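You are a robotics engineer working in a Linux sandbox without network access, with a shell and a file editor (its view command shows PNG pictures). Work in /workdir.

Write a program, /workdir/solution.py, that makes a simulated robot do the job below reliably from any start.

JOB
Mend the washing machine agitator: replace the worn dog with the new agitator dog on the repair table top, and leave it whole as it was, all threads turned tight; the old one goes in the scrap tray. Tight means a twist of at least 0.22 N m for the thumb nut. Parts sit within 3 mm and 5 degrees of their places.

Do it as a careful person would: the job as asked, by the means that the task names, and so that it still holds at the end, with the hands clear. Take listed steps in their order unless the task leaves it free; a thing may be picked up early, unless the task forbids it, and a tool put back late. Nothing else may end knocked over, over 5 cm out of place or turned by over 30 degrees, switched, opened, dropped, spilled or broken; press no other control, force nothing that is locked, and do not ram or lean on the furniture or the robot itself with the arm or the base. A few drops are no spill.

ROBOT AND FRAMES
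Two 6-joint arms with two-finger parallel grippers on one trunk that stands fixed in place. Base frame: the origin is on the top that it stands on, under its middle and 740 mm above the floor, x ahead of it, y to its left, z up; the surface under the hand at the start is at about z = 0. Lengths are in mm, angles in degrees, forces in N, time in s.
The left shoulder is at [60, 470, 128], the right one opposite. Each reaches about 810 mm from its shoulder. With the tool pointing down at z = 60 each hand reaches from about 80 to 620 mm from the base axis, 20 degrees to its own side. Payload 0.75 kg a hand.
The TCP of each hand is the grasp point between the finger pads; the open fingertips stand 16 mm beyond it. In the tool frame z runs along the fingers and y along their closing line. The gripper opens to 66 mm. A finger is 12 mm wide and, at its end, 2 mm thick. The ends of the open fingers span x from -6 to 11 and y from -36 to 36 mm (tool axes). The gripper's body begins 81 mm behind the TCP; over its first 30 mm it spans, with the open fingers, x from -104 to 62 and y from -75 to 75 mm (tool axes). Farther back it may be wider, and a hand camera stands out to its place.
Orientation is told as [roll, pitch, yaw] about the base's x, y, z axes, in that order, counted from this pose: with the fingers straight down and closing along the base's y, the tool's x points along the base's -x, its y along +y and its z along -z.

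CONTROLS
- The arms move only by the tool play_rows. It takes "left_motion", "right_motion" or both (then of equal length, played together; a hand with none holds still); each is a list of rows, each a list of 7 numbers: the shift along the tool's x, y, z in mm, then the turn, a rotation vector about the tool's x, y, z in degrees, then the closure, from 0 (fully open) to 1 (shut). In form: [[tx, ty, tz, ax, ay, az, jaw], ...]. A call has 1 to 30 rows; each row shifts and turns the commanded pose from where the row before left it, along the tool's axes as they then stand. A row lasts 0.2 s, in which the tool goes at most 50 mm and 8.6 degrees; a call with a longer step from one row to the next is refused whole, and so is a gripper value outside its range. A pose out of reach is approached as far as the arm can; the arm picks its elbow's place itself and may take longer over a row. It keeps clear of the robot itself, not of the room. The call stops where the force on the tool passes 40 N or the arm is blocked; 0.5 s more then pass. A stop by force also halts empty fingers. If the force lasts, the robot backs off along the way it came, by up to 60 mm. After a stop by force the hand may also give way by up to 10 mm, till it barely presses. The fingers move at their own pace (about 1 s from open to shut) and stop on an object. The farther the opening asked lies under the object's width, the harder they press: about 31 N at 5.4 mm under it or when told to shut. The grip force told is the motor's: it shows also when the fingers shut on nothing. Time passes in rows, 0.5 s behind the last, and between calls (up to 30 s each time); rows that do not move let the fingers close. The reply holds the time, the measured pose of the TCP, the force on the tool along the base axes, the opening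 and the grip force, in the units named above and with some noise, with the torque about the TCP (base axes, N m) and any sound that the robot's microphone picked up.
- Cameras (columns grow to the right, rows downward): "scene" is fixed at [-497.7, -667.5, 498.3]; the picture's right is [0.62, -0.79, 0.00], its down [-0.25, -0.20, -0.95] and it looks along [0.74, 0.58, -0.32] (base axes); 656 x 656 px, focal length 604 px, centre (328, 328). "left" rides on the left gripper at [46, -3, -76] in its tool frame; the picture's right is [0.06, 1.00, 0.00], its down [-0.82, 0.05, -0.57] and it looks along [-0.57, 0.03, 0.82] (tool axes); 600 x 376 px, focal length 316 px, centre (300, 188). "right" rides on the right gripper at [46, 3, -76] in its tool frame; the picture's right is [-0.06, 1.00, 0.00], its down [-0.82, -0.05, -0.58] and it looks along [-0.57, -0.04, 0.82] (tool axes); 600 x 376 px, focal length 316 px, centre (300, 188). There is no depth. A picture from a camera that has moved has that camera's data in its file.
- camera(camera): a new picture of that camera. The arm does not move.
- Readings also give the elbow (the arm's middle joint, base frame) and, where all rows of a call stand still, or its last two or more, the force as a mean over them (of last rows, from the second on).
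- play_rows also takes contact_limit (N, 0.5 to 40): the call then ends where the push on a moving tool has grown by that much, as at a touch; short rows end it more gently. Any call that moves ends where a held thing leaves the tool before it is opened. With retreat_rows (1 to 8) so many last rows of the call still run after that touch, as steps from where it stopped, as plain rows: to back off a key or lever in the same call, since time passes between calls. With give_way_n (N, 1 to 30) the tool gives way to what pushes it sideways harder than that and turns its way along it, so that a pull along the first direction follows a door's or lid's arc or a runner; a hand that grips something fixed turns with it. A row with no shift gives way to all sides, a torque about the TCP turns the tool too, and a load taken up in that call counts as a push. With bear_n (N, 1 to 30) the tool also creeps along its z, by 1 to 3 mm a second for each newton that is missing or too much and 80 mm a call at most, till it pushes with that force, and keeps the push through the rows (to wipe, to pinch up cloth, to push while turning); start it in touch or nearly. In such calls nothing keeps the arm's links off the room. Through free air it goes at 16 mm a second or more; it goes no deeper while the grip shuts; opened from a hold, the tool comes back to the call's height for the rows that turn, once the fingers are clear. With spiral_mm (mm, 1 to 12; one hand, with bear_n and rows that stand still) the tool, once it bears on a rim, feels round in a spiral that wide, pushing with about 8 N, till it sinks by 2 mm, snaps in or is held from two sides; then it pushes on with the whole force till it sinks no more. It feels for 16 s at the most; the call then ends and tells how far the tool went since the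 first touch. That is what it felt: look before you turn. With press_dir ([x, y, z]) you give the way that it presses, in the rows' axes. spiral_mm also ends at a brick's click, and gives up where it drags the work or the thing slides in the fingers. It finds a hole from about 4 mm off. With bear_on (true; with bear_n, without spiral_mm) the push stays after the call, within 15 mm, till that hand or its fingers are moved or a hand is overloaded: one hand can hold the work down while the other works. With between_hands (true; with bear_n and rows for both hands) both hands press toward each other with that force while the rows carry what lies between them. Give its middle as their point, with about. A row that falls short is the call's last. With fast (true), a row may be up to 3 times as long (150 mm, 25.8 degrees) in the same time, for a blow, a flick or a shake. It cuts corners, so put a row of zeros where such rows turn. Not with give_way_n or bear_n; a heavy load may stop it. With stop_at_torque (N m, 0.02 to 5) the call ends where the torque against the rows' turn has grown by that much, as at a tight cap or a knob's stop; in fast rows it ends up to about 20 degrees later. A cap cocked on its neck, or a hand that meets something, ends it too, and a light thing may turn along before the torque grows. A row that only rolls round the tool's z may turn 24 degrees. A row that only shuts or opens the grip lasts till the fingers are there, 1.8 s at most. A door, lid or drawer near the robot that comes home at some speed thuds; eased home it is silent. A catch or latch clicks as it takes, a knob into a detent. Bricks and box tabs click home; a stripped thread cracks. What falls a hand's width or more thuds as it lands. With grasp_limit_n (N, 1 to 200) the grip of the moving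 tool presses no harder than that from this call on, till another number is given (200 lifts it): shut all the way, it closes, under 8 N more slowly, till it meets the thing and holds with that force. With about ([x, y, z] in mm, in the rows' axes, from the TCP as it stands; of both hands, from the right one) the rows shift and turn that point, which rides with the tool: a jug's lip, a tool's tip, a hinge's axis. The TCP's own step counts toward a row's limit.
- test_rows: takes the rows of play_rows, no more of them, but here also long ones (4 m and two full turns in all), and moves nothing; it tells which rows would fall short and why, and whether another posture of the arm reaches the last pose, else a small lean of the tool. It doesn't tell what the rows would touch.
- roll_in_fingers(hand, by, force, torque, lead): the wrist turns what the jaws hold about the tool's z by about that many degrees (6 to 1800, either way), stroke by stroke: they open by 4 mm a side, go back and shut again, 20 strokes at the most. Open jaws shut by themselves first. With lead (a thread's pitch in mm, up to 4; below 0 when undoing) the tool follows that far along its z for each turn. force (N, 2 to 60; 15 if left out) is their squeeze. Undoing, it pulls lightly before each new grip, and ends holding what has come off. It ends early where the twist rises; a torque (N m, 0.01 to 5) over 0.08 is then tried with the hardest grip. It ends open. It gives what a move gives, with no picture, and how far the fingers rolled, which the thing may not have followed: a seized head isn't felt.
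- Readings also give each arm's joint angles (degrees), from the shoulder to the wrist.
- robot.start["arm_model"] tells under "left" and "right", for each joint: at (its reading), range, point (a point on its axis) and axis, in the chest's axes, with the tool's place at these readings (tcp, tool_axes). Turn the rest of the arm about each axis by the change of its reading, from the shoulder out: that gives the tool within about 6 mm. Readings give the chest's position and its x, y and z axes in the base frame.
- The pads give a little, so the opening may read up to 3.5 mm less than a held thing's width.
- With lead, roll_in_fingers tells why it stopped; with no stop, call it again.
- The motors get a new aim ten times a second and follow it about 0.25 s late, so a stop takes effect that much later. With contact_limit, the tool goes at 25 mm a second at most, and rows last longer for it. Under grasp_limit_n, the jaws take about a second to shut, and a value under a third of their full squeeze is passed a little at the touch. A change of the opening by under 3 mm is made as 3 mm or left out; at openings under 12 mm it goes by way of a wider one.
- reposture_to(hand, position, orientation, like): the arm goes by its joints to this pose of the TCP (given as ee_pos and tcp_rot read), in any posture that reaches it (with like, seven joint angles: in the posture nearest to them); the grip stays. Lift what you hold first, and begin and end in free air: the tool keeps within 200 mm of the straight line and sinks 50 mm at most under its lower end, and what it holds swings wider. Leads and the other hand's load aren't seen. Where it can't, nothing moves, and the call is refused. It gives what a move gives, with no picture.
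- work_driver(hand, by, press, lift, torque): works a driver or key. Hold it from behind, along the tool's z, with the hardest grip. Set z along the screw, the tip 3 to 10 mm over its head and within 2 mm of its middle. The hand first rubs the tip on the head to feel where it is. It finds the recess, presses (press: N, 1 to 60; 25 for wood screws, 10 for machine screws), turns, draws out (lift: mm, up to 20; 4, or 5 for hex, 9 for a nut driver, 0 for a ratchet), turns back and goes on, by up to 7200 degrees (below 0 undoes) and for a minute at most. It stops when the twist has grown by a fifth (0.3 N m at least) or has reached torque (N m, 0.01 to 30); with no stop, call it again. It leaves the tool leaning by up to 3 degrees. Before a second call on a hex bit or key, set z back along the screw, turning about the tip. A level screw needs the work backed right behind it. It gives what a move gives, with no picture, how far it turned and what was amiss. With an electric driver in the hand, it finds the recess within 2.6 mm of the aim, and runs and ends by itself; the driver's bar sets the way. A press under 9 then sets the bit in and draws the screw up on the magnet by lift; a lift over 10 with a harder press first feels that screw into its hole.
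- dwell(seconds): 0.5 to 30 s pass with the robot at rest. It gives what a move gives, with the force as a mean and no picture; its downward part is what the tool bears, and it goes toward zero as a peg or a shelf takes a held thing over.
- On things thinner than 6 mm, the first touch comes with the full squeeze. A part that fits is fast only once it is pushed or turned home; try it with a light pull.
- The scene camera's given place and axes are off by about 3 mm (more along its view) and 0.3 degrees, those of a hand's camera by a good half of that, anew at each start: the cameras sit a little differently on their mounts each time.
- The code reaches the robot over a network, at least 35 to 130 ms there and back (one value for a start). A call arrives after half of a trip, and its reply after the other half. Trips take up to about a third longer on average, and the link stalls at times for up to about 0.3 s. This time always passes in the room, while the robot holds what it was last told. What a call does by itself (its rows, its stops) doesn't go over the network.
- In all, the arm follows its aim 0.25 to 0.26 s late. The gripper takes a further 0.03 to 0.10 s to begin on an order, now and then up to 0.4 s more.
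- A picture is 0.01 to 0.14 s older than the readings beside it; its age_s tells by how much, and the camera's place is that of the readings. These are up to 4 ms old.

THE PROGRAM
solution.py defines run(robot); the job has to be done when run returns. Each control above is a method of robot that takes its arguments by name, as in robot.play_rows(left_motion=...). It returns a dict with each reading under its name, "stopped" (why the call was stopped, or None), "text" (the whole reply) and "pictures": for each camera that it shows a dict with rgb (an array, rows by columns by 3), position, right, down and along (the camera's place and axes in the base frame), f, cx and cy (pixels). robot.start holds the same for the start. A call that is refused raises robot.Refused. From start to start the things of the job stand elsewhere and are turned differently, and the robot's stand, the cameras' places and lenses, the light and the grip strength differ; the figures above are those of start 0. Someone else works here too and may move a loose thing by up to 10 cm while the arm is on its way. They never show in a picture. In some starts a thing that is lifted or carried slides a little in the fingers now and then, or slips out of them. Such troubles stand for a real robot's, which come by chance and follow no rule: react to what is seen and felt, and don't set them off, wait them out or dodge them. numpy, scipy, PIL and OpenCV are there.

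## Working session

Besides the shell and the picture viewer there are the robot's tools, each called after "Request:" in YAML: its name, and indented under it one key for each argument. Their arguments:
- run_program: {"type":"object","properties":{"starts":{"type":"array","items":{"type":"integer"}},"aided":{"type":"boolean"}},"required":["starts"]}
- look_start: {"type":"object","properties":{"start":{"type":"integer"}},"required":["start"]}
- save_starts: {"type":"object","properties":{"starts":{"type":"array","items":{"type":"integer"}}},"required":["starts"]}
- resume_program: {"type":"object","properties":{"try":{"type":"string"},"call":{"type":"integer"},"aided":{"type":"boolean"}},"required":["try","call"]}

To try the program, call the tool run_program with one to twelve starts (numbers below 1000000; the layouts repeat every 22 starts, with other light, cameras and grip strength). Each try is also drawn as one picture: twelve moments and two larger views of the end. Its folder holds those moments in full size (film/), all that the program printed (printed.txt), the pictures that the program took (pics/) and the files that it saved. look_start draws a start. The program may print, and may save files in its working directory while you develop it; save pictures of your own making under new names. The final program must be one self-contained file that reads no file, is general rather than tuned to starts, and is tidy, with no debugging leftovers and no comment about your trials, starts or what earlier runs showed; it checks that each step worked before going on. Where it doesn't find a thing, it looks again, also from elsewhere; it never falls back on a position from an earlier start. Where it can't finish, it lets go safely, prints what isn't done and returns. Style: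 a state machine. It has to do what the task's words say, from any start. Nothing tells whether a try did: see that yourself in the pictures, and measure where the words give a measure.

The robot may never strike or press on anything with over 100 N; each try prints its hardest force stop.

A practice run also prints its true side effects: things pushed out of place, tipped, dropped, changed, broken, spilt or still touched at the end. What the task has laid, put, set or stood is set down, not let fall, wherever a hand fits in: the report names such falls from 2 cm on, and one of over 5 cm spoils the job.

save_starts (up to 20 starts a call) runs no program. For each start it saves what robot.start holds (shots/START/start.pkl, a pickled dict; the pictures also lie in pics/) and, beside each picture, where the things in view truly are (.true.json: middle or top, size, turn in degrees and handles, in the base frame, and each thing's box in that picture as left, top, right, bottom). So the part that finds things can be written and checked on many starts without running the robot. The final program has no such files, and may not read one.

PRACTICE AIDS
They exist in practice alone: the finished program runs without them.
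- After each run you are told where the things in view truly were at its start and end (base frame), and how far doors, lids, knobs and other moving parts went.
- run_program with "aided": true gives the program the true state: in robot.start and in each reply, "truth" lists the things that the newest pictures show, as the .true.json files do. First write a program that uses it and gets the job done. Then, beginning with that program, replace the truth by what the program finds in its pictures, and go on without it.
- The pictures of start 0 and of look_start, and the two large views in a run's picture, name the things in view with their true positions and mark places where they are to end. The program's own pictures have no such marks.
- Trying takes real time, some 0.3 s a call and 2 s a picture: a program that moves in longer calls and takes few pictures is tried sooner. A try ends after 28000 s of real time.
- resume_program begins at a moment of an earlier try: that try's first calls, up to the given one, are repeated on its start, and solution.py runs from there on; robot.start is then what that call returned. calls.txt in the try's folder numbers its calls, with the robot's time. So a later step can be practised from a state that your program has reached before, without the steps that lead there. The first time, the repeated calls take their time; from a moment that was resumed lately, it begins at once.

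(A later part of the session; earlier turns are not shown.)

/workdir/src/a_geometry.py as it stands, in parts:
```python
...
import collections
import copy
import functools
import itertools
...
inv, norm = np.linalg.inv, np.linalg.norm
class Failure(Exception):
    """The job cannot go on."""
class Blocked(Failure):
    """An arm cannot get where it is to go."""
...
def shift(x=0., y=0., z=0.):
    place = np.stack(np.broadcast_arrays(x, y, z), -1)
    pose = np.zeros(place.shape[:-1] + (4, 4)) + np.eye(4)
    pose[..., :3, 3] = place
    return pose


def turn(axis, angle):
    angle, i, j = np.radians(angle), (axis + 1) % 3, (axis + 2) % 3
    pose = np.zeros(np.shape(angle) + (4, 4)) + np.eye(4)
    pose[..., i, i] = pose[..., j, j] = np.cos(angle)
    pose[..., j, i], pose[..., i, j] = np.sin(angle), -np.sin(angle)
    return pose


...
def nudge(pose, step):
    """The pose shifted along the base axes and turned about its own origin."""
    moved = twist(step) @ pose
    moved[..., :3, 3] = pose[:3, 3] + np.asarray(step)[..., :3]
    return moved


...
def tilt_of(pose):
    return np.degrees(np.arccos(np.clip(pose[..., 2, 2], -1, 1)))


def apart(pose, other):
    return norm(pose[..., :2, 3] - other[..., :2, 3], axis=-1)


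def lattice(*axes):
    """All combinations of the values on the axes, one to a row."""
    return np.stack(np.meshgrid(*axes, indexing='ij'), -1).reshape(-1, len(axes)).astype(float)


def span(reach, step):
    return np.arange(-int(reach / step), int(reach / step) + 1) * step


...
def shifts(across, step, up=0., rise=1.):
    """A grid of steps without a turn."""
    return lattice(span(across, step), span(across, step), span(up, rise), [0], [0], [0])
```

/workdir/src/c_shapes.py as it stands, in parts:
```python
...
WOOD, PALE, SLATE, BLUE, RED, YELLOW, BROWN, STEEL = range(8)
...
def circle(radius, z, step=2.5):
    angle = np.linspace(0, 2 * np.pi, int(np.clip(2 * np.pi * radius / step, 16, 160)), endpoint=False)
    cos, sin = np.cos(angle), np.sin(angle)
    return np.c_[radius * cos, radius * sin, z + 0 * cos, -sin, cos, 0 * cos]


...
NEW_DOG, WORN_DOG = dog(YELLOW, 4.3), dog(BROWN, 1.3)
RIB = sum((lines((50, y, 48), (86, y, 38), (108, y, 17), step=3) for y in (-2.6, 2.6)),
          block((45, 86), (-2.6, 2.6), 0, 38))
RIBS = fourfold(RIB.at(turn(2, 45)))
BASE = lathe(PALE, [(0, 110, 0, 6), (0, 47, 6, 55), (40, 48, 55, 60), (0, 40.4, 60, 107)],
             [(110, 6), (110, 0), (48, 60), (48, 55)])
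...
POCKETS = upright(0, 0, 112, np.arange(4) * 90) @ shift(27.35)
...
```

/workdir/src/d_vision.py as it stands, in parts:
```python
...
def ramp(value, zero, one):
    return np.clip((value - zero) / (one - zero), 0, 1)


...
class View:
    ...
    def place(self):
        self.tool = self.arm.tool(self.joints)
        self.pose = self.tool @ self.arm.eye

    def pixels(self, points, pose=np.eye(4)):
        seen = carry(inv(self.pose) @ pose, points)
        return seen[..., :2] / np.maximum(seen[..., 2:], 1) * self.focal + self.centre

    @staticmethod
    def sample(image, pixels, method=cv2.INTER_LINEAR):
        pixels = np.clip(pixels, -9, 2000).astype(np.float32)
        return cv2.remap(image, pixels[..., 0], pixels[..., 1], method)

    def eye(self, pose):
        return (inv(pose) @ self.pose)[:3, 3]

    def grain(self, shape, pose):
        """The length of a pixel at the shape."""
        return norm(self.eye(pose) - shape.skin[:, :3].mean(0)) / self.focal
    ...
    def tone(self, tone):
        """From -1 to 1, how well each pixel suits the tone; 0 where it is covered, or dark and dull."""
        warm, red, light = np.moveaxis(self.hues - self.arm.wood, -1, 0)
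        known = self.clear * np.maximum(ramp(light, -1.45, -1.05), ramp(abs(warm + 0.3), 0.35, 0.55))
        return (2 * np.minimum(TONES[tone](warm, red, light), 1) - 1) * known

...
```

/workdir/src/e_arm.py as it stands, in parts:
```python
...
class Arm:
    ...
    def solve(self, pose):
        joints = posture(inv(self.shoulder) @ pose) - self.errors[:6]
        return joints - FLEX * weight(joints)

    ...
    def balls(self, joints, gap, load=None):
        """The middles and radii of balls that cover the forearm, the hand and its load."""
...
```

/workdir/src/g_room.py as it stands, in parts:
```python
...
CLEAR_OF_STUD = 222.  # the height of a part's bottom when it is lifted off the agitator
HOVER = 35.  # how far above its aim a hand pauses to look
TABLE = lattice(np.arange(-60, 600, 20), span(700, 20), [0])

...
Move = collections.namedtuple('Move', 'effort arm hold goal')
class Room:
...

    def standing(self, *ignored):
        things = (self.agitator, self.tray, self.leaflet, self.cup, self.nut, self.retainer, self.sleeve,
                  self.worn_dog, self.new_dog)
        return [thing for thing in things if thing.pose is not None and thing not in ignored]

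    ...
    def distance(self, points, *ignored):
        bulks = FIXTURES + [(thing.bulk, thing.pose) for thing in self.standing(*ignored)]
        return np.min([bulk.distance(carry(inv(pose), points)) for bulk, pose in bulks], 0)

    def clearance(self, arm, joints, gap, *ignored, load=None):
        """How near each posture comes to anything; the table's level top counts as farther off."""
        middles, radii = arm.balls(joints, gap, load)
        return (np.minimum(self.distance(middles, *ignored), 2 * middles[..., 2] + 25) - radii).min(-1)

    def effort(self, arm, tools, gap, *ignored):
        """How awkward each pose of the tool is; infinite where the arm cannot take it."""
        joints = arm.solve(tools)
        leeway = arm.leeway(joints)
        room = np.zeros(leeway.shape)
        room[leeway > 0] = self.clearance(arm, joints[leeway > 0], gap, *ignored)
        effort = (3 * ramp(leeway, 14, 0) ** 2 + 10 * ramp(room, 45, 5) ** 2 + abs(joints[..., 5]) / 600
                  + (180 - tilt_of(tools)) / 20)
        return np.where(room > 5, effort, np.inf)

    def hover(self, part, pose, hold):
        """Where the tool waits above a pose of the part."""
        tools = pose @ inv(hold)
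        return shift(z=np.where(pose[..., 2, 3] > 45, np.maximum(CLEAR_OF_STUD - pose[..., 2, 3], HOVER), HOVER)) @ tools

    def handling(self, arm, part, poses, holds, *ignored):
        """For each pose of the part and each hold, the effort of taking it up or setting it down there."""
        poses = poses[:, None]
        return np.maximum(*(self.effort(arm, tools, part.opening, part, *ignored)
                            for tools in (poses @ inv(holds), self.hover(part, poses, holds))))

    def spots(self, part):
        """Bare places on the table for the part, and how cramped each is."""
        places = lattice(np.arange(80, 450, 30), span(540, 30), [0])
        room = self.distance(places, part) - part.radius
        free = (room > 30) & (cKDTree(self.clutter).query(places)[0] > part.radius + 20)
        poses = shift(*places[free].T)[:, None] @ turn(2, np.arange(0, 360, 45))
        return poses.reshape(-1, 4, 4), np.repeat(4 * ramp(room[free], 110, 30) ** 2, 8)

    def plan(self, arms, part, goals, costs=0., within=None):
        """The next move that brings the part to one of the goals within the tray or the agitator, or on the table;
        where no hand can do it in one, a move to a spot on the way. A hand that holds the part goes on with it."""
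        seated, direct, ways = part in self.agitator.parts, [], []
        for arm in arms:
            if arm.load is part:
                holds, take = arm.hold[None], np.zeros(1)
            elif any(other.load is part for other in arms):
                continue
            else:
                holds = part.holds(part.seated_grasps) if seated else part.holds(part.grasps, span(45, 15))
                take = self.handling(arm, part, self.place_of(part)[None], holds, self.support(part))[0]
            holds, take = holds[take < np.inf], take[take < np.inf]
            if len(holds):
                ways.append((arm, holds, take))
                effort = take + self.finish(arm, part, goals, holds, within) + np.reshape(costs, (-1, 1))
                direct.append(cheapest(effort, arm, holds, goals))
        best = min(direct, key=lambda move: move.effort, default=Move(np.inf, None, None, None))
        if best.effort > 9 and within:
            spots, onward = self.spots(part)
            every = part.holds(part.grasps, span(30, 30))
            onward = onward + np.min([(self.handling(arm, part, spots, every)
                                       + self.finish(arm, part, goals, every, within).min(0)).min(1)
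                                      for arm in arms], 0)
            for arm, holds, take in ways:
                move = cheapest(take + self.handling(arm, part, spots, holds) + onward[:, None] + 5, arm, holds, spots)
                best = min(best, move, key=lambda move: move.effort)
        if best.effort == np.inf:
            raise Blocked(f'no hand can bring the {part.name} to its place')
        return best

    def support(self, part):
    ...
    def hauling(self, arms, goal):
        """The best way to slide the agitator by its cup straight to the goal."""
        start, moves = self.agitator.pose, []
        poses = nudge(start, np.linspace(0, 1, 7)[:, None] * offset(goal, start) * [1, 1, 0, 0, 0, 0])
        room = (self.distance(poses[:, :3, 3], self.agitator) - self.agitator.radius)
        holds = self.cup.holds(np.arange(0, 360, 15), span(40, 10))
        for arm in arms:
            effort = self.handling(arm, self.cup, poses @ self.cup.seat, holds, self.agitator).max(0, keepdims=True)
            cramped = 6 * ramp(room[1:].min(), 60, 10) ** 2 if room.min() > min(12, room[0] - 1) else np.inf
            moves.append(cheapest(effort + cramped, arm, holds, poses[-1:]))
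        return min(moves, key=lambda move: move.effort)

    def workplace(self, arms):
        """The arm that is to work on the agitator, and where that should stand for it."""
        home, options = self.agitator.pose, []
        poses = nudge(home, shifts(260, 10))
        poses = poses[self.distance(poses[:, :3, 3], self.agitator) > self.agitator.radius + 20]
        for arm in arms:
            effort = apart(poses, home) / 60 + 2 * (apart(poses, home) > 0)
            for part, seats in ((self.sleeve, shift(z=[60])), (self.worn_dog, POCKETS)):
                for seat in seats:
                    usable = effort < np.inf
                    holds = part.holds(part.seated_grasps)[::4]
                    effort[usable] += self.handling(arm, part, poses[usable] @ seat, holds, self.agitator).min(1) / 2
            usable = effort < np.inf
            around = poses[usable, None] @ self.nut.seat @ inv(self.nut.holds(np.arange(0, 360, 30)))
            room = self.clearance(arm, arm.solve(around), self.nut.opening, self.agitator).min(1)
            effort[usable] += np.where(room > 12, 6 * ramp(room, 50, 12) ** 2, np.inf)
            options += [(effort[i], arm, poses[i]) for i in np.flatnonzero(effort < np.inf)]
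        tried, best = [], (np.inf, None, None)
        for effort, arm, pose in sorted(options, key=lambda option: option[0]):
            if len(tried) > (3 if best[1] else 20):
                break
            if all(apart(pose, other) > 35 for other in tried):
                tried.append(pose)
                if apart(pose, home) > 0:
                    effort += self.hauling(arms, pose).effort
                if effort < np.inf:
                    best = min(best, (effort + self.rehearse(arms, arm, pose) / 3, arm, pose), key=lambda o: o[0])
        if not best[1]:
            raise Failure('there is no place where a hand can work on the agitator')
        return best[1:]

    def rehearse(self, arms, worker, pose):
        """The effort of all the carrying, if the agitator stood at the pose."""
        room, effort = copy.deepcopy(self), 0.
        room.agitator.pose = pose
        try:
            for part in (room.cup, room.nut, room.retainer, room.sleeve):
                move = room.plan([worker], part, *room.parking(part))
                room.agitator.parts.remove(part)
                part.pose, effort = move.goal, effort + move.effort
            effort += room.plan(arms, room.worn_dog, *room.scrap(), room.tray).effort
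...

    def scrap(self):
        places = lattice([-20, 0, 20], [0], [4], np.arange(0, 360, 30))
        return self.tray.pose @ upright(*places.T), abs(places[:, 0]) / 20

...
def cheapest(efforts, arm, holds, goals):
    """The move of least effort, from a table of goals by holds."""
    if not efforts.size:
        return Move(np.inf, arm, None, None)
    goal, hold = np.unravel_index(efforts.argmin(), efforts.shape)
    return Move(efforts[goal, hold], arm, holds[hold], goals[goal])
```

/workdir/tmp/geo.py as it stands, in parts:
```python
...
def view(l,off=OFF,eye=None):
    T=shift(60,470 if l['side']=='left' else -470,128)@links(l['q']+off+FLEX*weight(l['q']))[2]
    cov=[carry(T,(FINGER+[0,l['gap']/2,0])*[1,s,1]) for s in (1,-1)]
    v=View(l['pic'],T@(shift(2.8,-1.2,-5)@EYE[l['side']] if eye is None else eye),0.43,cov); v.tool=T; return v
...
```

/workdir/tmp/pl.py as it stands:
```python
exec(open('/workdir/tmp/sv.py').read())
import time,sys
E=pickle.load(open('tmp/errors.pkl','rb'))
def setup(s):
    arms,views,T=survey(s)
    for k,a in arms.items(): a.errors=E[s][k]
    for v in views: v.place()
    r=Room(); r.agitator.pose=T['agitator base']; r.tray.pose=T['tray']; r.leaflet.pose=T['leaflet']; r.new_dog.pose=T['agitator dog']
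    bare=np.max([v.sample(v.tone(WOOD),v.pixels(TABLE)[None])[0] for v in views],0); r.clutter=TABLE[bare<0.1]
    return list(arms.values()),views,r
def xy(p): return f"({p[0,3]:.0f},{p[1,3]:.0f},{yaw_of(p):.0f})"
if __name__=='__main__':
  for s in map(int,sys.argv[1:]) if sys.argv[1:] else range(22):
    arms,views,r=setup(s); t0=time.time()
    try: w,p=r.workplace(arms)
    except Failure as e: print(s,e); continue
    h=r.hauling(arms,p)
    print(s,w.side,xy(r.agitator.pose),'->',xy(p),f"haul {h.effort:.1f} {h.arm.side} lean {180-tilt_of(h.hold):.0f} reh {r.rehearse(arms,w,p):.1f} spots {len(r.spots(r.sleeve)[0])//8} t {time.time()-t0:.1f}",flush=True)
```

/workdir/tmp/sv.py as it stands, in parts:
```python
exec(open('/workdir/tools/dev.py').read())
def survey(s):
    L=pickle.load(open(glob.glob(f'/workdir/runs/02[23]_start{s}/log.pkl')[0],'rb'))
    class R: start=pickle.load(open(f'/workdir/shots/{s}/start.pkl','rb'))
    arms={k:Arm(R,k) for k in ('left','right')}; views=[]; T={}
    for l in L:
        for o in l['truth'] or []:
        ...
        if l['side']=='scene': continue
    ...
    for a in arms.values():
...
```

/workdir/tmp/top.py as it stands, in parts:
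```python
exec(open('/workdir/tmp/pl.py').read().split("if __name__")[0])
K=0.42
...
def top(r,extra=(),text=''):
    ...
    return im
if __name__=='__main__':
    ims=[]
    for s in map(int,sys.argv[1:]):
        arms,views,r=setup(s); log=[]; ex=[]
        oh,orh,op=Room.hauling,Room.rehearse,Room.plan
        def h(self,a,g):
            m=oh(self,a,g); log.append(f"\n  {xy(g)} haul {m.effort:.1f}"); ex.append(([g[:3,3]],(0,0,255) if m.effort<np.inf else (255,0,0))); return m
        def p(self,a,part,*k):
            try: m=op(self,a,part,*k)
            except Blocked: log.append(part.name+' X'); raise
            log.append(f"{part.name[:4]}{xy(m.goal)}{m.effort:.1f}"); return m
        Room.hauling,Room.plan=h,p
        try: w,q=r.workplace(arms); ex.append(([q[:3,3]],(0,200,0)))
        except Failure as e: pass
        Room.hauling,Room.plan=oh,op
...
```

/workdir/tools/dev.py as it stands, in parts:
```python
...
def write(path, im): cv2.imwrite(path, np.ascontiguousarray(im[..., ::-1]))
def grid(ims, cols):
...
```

View /workdir/tmp/m.png

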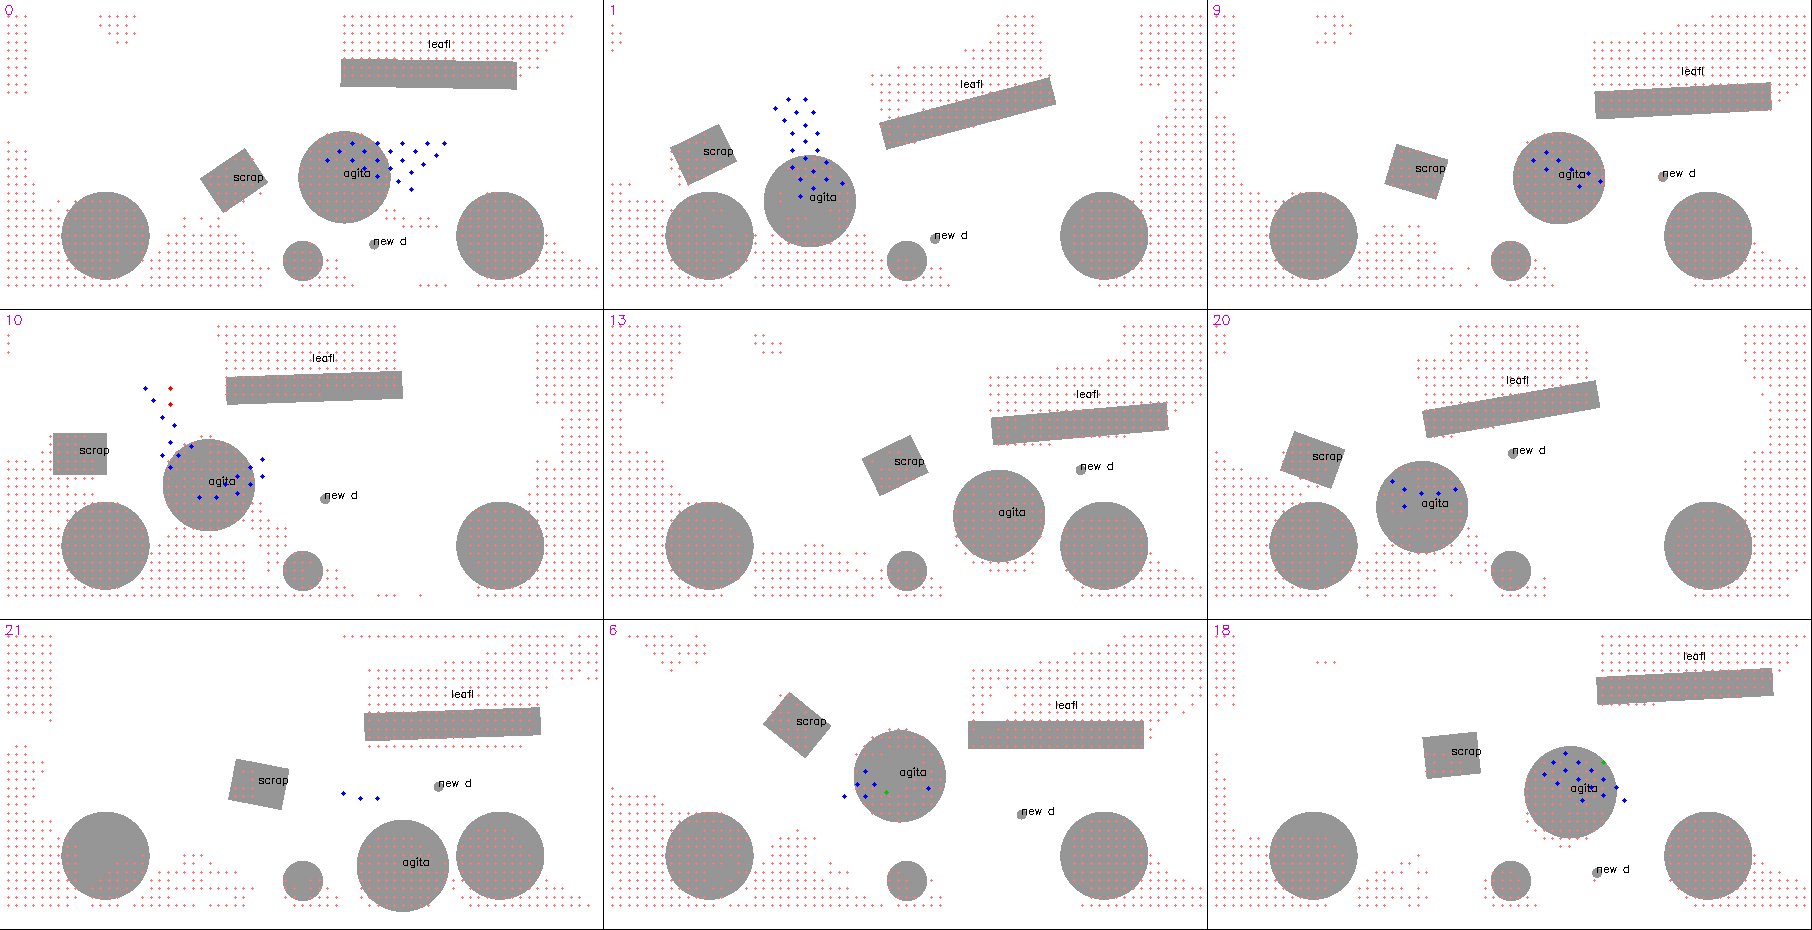

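```bash
cd /workdir && python3 - <<'E'
import pickle
s=pickle.load(open('shots/0/start.pkl','rb'))
for side in ('left','right'):
    print([j['range'] for j in s['arm_model'][side]['joints']] if 'joints' in s['arm_model'][side] else s['arm_model'][side])
E
grep -h "spin" runs/*/out.txt | awk '{for(i=1;i<=NF;i++) if($i=="spin") print $(i+1)}' | sort -n | sed -n '1p;$p'
```

```text
{'at': [-0.04, -16.51, 0.0, 81.73, -0.11, 115.76, -0.21], 'range': [[-175.0, 175.0], [-104.0, 70.0], [0.0, 0.0], [2.0, 178.0], [-175.0, 175.0], [-105.0, 126.0], [-175.0, 175.0]], 'point': [[60.0, 470.0, -48.0], [60.0, 470.0, 0.0], [60.0, 470.0, 0.0], [31.8, 470.0, 304.6], [213.4, 470.1, 388.4], [304.2, 470.2, 430.3], [302.4, 470.3, 325.6]], 'axis': [[0.0, 0.0, -1.0], [-0.0007, 1.0, 0.0], [0.0, 0.0, 0.0], [-0.0007, 1.0, 0.0], [-0.9079, -0.0006, -0.4192], [-0.0015, 1.0, 0.0017], [0.017, -0.0017, 0.9999]], 'slides': [False, False, False, False, False, False, False], 'tcp': [300.9, 470.5, 230.6], 'tool_axes': [[-0.9999, 0.0014, 0.0162], [0.0014, 1.0, 0.0017], [-0.0162, 0.0017, -0.9999]]}
{'at': [35.38, -13.68, 0.0, 77.92, 0.05, 116.76, 35.3], 'range': [[-175.0, 175.0], [-104.0, 70.0], [0.0, 0.0], [2.0, 178.0], [-175.0, 175.0], [-105.0, 126.0], [-175.0, 175.0]], 'point': [[60.0, -470.0, -48.0], [60.0, -470.0, 0.0], [60.0, -470.0, 0.0], [49.3, -477.6, 305.6], [196.2, -373.3, 392.5], [269.6, -321.1, 436.0], [268.1, -322.1, 331.3]], 'axis': [[0.0, 0.0, 1.0], [-0.5791, 0.8153, 0.0], [0.0, 0.0, 0.0], [-0.5791, 0.8153, 0.0], [0.7343, 0.5215, 0.4346], [-0.5794, 0.8151, 0.0008], [-0.0148, -0.0095, -0.9998]], 'slides': [False, False, False, False, False, False, False], 'tcp': [266.7, -323.0, 236.3], 'tool_axes': [[-0.9999, -0.001, 0.014], [-0.0011, 1.0, -0.0095], [-0.014, -0.0095, -0.9999]]}
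-159.702575145484
159.67942962203736
```

```bash
cd /workdir && python3 - <<'E'
s=open('src/g_room.py').read()
a=s.index("    def spots(self, part):"); b=s.index("    def plan(self")
s=s[:a]+'''    def spots(self, part):
        """Bare places on the table for the part, and how cramped each is."""
        places = lattice(np.arange(40, 520, 25), span(630, 25), [0])
        room = np.minimum(self.distance(places, part), cKDTree(self.clutter).query(places)[0]) - part.radius
        poses = shift(*places[room > 16].T)[:, None] @ turn(2, np.arange(0, 360, 60))
        return poses.reshape(-1, 4, 4), np.repeat(4 * ramp(room[room > 16], 70, 16) ** 2, 6)

'''+s[b:]
a=s.index("    def workplace(self"); b=s.index("    def scrap(self")
s=s[:a]+'''    def workplace(self, arms):
        """The arm that is to work on the agitator, where that should stand for it, and where its parts will wait."""
        home, options = self.agitator.pose, []
        for arm in arms:
            poses = nudge(home, shifts(280, 10))
            poses = poses[self.distance(poses[:, :3, 3], self.agitator) > self.agitator.radius + 16]
            effort = self.handling(arm, self.sleeve, poses @ self.sleeve.seat, self.sleeve.holds(span(120, 120)),
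                                   self.agitator).min(1) + apart(poses, home) / 70 + (apart(poses, home) > 0)
            poses, effort = poses[effort < np.inf], effort[effort < np.inf]
            # All round the stud the hand must have room, and but for the wrist's roll reach the pockets.
            pockets = turn(2, np.arange(0, 360, 30)) @ POCKETS[0] @ inv(self.worn_dog.holds([180]))
            joints = arm.solve(poses[:, None] @ pockets)
            leeway = arm.leeway(joints * [1, 1, 1, 1, 1, 0]).min(1)
            room = self.clearance(arm, joints, self.nut.opening, self.agitator).min(1)
            effort += 4 * ramp(leeway, 8, 0) ** 2 + 6 * ramp(room, 45, 10) ** 2
            options += [(effort[i], arm, poses[i]) for i in np.flatnonzero((leeway > 1) & (room > 10))]
        tried, plans = [], []
        for effort, arm, pose in sorted(options, key=lambda option: option[0]):
            if len(plans) < 4 and len(tried) < 20 and all(apart(pose, other) > 35 for other in tried):
                tried.append(pose)
                with contextlib.suppress(Blocked):
                    effort += self.hauling(arms, pose).effort if apart(pose, home) else 0
                    carrying, berths = self.rehearse(arms, arm, pose)
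                    plans.append((effort + carrying / 3, arm, pose, berths))
        if not plans:
            raise Failure('there is no place where a hand can work on the agitator')
        return min(plans, key=lambda plan: plan[0])[1:]

    def rehearse(self, arms, worker, pose):
        """The effort of all the carrying if the agitator stood at the pose, and the parts' berths. The biggest part
        chooses first; the middle of the table stays free for passing things from hand to hand."""
        room, effort, berths = copy.deepcopy(self), 0., {}
        room.agitator.pose = pose
        for part in (room.sleeve, room.cup, room.retainer, room.nut):
            spots, costs = room.spots(part)
            costs += (3 * ramp(abs(spots[:, 1, 3]), 240, 80) + 4 * ramp(apart(spots, room.new_dog.pose), 170, 70)
                      + apart(spots, pose) / 300)
            move = room.plan([worker], part, spots, costs)
            room.agitator.parts.remove(part)
            part.pose, berths[part.name], effort = move.goal, move.goal, effort + move.effort
        effort += room.plan(arms, room.worn_dog, *room.scrap(), room.tray).effort
        return effort + room.plan(arms, room.new_dog, pose @ POCKETS, 0, room.agitator).effort, berths

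'''+s[b:]
s=s.replace('''        return min(moves, key=lambda move: move.effort)

    def workplace''','''        return best_of(moves, 'no hand can slide the agitator')

    def workplace''')
s=s.replace('''        best = min(direct, key=lambda move: move.effort, default=Move(np.inf, None, None, None))
        if best.effort > 9 and within:''','''        if within and all(move.effort > 9 for move in moves):''')
s=s.replace("seated, direct, ways =","seated, moves, ways =").replace("direct.append(","moves.append(")
s=s.replace('''                move = cheapest(take + self.handling(arm, part, spots, holds) + onward[:, None] + 5, arm, holds, spots)
                best = min(best, move, key=lambda move: move.effort)
        if best.effort == np.inf:
            raise Blocked(f'no hand can bring the {part.name} to its place')
        return best
''','''                effort = take + self.handling(arm, part, spots, holds) + onward[:, None] + 5
                moves.append(cheapest(effort, arm, holds, spots))
        return best_of(moves, f'no hand can bring the {part.name} to its place')
''')
s=s.replace('''            for arm, holds, take in ways:''','''            spots, onward = spots[onward < np.inf], onward[onward < np.inf]
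            for arm, holds, take in ways:''')
s+='''

def best_of(moves, trouble):
    if all(move.effort == np.inf for move in moves):
        raise Blocked(trouble)
    return min(moves, key=lambda move: move.effort)
'''
s=s.replace('''    def standing(self''','''    def note_clutter(self, views):
        bare = np.max([view.sample(view.tone(WOOD), view.pixels(TABLE)[None])[0] for view in views], 0) > 0.1
        self.clutter = TABLE[~bare & (apart(shift(*TABLE.T), self.agitator.pose) > 150)]

    def standing(self''')
open('src/g_room.py','w').write(s)
s=open('src/a_geometry.py').read().replace("import copy\n","import contextlib\nimport copy\n"); open('src/a_geometry.py','w').write(s)
s=open('tmp/pl.py').read()
s=s.replace("    bare=np.max([v.sample(v.tone(WOOD),v.pixels(TABLE)[None])[0] for v in views],0); r.clutter=TABLE[bare<0.1]","    r.note_clutter(views)")
s=s[:s.index("if __name__")]
open('tmp/pl.py','w').write(s)
s=open('tmp/top.py').read()
s=s[:s.index("if __name__")].replace('''.split("if __name__")[0]''','')+'''if __name__=='__main__':
    ims=[]
    for s in map(int,sys.argv[1:]) if sys.argv[1:] else range(22):
        arms,views,r=setup(s); t0=time.time(); home=r.agitator.pose
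        try: w,q,B=r.workplace(arms)
        except Failure as e: print(s,e); ims.append(top(r,[],str(s))); continue
        t=time.time()-t0; h=r.hauling(arms,q); r.agitator.pose=q
        for p in (r.sleeve,r.cup,r.retainer,r.nut): r.agitator.parts.remove(p); p.pose=B[p.name]
        a=r.plan(arms,r.worn_dog,*r.scrap(),r.tray); b=r.plan(arms,r.new_dog,q@POCKETS,0,r.agitator)
        f=lambda m:f"{m.effort:.1f} {m.arm.side[0]} lean {180-tilt_of(m.hold):.0f} {xy(m.goal)}"
        print(s,w.side,xy(home),'->',xy(q),'haul',f(h)[:14],'| worn',f(a),'| new',f(b),f"t {t:.0f}",flush=True)
        ims.append(top(r,[([home[:3,3]],(0,0,0)),([a.goal[:3,3]],(150,70,0)),([b.goal[:3,3]],(230,200,0))],str(s)))
    write('tmp/m.png',grid(ims,3))
'''
open('tmp/top.py','w').write(s)
E
python3 tmp/top.py
```

```text
  File "/workdir/tmp/top.py", line 1
    exec(open('/workdir/tmp/pl.py').read().split("if __name__=='__main__':
                                                 ^
SyntaxError: unterminated string literal (detected at line 1)
```

View /workdir/tmp/m.png

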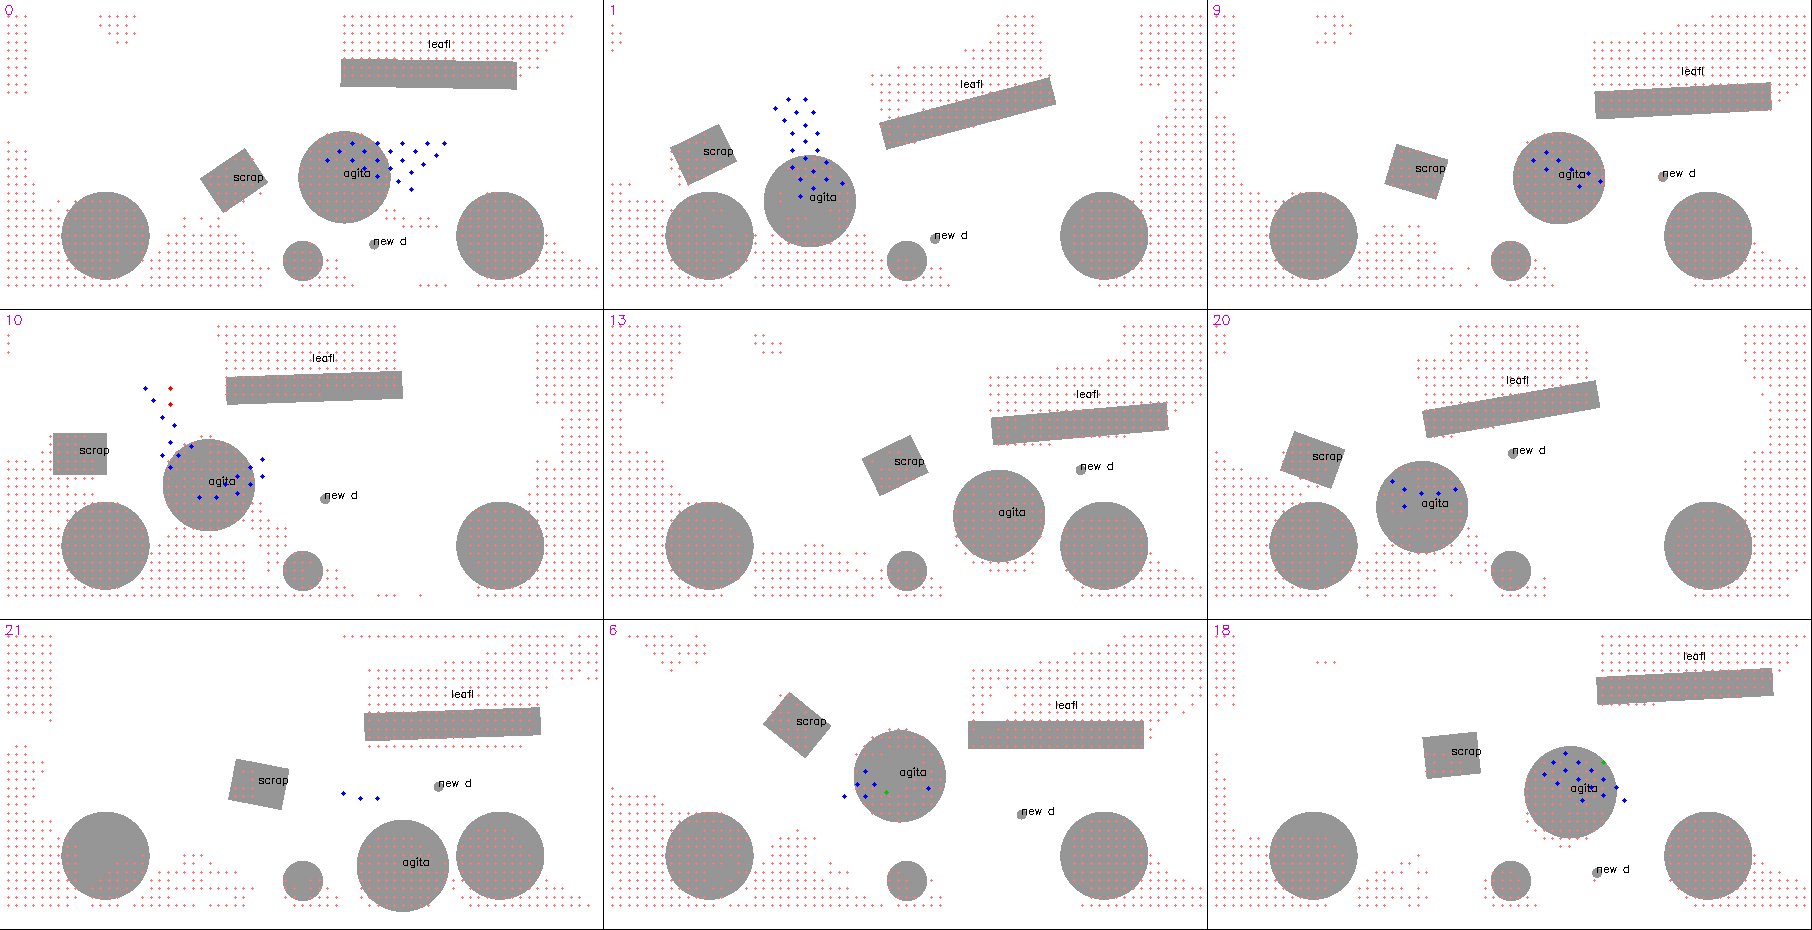

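```bash
cd /workdir && cat > tmp/top.py <<'E'
exec(open('/workdir/tmp/pl.py').read())
K=0.36
def px(p): return (int((720-p[1])*K),int((620-p[0])*K))
def top(r,extra=(),text=''):
    P=lattice(620-np.arange(int(740*K))/K,720-np.arange(int(1440*K))/K,[1]); d=r.distance(P).reshape(int(740*K),-1)
    im=np.full(d.shape+(3,),255,'uint8'); im[d<0]=(170,170,170)
    for c in r.clutter: cv2.circle(im,px(c),1,(255,160,160),-1)
    for t in r.standing(): cv2.putText(im,t.name[:3],px(t.pose[:3,3]),0,0.35,(0,0,0))
    for pts,col in extra:
        for p in pts: cv2.circle(im,px(p),3,col,-1)
    cv2.putText(im,text,(4,14),0,0.45,(200,0,200)); im[-1]=0; im[:,-1]=0
    return im
if __name__=='__main__':
    ims=[]
    for s in map(int,sys.argv[1:]) if sys.argv[1:] else range(22):
        arms,views,r=setup(s); t0=time.time(); home=r.agitator.pose
        try: w,q,B=r.workplace(arms)
        except Failure as e: print(s,e); ims.append(top(r,[],str(s))); continue
        t=time.time()-t0; h=r.hauling(arms,q); r.agitator.pose=q
        for p in (r.sleeve,r.cup,r.retainer,r.nut): r.agitator.parts.remove(p); p.pose=B[p.name]
        a=r.plan(arms,r.worn_dog,*r.scrap(),r.tray); b=r.plan(arms,r.new_dog,q@POCKETS,0,r.agitator)
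        f=lambda m:f"{m.effort:.1f} {m.arm.side[0]} lean {180-tilt_of(m.hold):.0f} {xy(m.goal)}"
        print(s,w.side,xy(home),'->',xy(q),'haul',f(h)[:13],'| worn',f(a),'| new',f(b),f"t {t:.0f}",flush=True)
        ims.append(top(r,[([home[:3,3]],(0,0,0)),([a.goal[:3,3]],(150,70,0)),([b.goal[:3,3]],(230,200,0))],str(s)))
    write('tmp/m.png',grid(ims,3))
E
timeout 560 python3 tmp/top.py 0 1 9 10 13 20 21 6 18
```

```text
0 right (199,-99,-104) -> (259,-239,-104) haul 1.5 r lean 10 | worn 5.7 r lean 0 (315,-25,-120) | new 19.2 r lean 45 (340,-25,180) t 41
1 there is no place where a hand can work on the agitator
9 right (197,-115,-95) -> (207,-185,-95) haul 4.5 r lean 10 | worn 8.5 r lean 0 (290,25,-60) | new 0.8 r lean 0 (205,-212,-95) t 6
10 left (204,224,-54) -> (204,224,-54) haul 0.0 l lean 0  | worn 3.3 l lean 0 (279,531,180) | new 7.9 r lean 15 (290,0,180) t 16
13 right (131,-220,-118) -> (171,-260,-118) haul 4.7 r lean 10 | worn 1.1 r lean 0 (251,28,-124) | new 5.9 r lean 0 (158,-284,-118) t 1
20 left (152,211,-109) -> (172,261,-109) haul 4.1 l lean 10 | worn 0.7 l lean 0 (264,472,-170) | new 0.6 l lean 0 (181,287,71) t 4
21 right (36,-238,-86) -> (206,-138,-86) haul 6.8 r lean 40 | worn 14.9 r lean 0 (315,0,-120) | new 0.4 r lean 0 (208,-165,-86) t 5
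6 left (249,17,-87) -> (229,107,-87) haul 2.3 l lean 10 | worn 0.6 l lean 0 (371,261,141) | new 7.8 r lean 15 (415,50,60) t 8
18 right (211,-142,-57) -> (281,-122,-57) haul 0.5 r lean 0  | worn 11.2 r lean 0 (490,-75,-60) | new 20.8 r lean 45 (390,-625,-0) t 37
```

View /workdir/tmp/m.png

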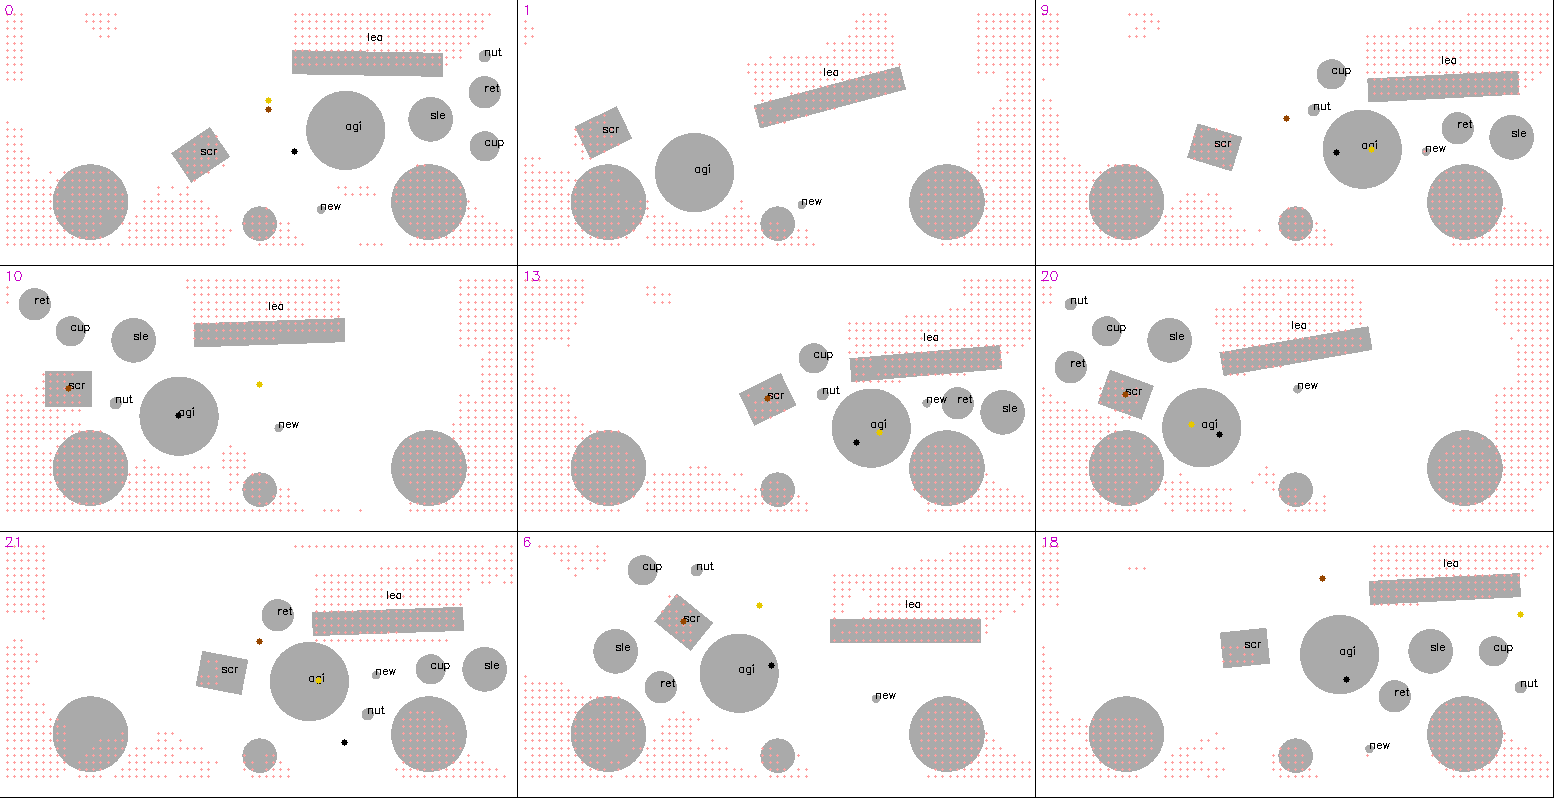

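```bash
cd /workdir && python3 - <<'E'
s=open('src/g_room.py').read()
a=s.index("    def clearance(self"); b=s.index("    def effort(self")
s=s[:a]+'''    def clearance(self, arm, joints, gap, *ignored, load=None, low=0.):
        """How near each posture comes to anything. For the fingers' ends the table counts as lower by low."""
        middles, radii = arm.balls(joints, gap, load)
        table = middles[..., 2] + np.where(radii < 15, low, 5)
        return (np.minimum(self.distance(middles, *ignored), table) - radii).min(-1)

'''+s[b:]
s=s.replace("joints[leeway > 0], gap, *ignored)","joints[leeway > 0], gap, *ignored, low=40)")
s=s.replace("part.holds(part.grasps, span(45, 15))","part.holds(part.grasps, LEANS)")
s=s.replace("TABLE = lattice","LEANS = (0, -15, 15, -30, 30, -42, 42, -52, 52)\nTABLE = lattice")
s=s.replace('''    def spots(self, part):''','''    def spots(self, part, step=25):''').replace("np.arange(40, 520, 25), span(630, 25)","np.arange(40, 520, step), span(630, step)")
s=s.replace("spots, onward = self.spots(part)","spots, onward = self.spots(part, 45)")
s=s.replace('''        return shift(z=np.where(pose[..., 2, 3] > 45, np.maximum(CLEAR_OF_STUD - pose[..., 2, 3], HOVER), HOVER)) @ tools''','''        height = pose[..., 2, 3]
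        return shift(z=np.maximum(HOVER, (CLEAR_OF_STUD - height) * (height > 45))) @ pose @ inv(hold)''').replace('''        tools = pose @ inv(hold)
        height''','''        height''').replace("    def hover(self, part, pose, hold):\n        \"\"\"Where the tool waits above a pose of the part.\"\"\"","    @staticmethod\n    def hover(pose, hold):\n        \"\"\"Where the tool waits above a pose of a part: on the agitator, clear of the stud.\"\"\"").replace("self.hover(part, poses, holds)","self.hover(poses, holds)")
open('src/g_room.py','w').write(s)
s=open('src/c_shapes.py').read()
a=s.index("RIB = sum"); b=s.index("BASE = lathe")
open('tmp/ribs.py','w').write(s[a:b])
open('src/c_shapes.py','w').write(s[:a]+s[b:])
E
timeout 560 python3 tmp/top.py
```

```text
0 right (199,-99,-104) -> (259,-239,-104) haul 1.5 r lean 10 | worn 5.9 r lean 0 (310,0,-120) | new 18.8 r lean 42 (310,-45,120) t 23
1 left (142,231,-90) -> (202,221,-90) haul 1.4 l lean 10 | worn 0.3 l lean 0 (253,484,176) | new 26.5 l lean 52 (490,630,-60) t 6
2 right (86,-255,-90) -> (176,-255,-90) haul 7.3 r lean 20 | worn 10.9 r lean 0 (265,0,-120) | new 5.8 r lean 0 (176,-282,-90) t 5
3 left (103,222,-113) -> (203,212,-113) haul 2.1 l lean 20 | worn 0.5 l lean 0 (260,537,-171) | new 7.0 r lean 0 (265,0,60) t 6
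4 right (131,-230,-128) -> (181,-250,-128) haul 2.5 r lean 10 | worn 8.1 r lean 0 (310,0,-120) | new 1.1 r lean 0 (164,-272,-128) t 6
5 right (107,-213,-58) -> (207,-203,-58) haul 1.4 r lean 20 | worn 5.9 r lean 0 (205,75,-117) | new 0.4 r lean 0 (221,-226,-58) t 5
6 left (249,17,-87) -> (229,107,-87) haul 2.3 l lean 10 | worn 0.6 l lean 0 (371,261,141) | new 9.8 r lean 15 (400,45,60) t 7
7 left (203,244,-55) -> (303,264,-55) haul 0.3 l lean 0  | worn 1.4 l lean 0 (270,486,-170) | new 7.5 r lean 0 (265,0,120) t 23
8 left (166,186,-106) -> (186,246,-106) haul 2.1 l lean 10 | worn 0.4 l lean 0 (364,425,177) | new 11.0 r lean 15 (265,0,60) t 5
9 right (197,-115,-95) -> (207,-185,-95) haul 4.5 r lean 10 | worn 9.7 r lean 0 (220,45,-120) | new 0.8 r lean 0 (205,-212,-95) t 4
10 left (204,224,-54) -> (204,224,-54) haul 0.0 l lean 0  | worn 3.3 l lean 0 (279,531,180) | new 8.7 r lean 15 (310,45,180) t 12
11 left (77,231,-143) -> (197,231,-143) haul 4.3 l lean 30 | worn 0.5 l lean 0 (239,477,-177) | new 3.5 l lean 0 (181,253,127) t 6
12 left (195,7,-106) -> (235,97,-106) haul 5.9 l lean 20 | worn 0.9 l lean 0 (313,289,157) | new 9.5 r lean 15 (400,45,180) t 7
13 right (131,-220,-118) -> (171,-260,-118) haul 4.7 r lean 10 | worn 1.1 r lean 0 (251,28,-124) | new 5.9 r lean 0 (158,-284,-118) t 2
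14 left (91,212,-125) -> (201,212,-125) haul 2.0 l lean 30 | worn 0.7 l lean 0 (229,458,174) | new 10.2 l lean 15 (445,135,120) t 8
15 right (216,-103,-117) -> (216,-103,-117) haul 0.5 r lean 0  | worn 16.9 r lean 0 (355,0,-120) | new 0.8 r lean 0 (240,-115,-27) t 4
16 left (150,235,-68) -> (240,225,-68) haul 1.2 l lean 10 | worn 1.4 l lean 0 (288,500,-158) | new 11.5 l lean 15 (400,135,120) t 11
17 left (83,201,-91) -> (203,211,-91) haul 1.9 l lean 30 | worn 0.4 l lean 0 (226,537,-168) | new 10.4 r lean 15 (220,-45,60) t 7
18 right (211,-142,-57) -> (281,-122,-57) haul 0.5 r lean 0  | worn 13.2 r lean 0 (220,45,-120) | new 22.3 r lean 42 (400,-630,-0) t 16
19 right (194,-45,-94) -> (234,-155,-94) haul 1.5 r lean 20 | worn 10.8 r lean 0 (220,45,-120) | new 0.9 r lean 0 (232,-182,-94) t 5
20 left (152,211,-109) -> (172,261,-109) haul 4.1 l lean 10 | worn 0.7 l lean 0 (264,472,-170) | new 0.7 l lean 0 (181,287,71) t 4
21 right (36,-238,-86) -> (206,-138,-86) haul 6.8 r lean 40 | worn 14.3 r lean 0 (310,0,-60) | new 0.4 r lean 0 (208,-165,-86) t 3
```

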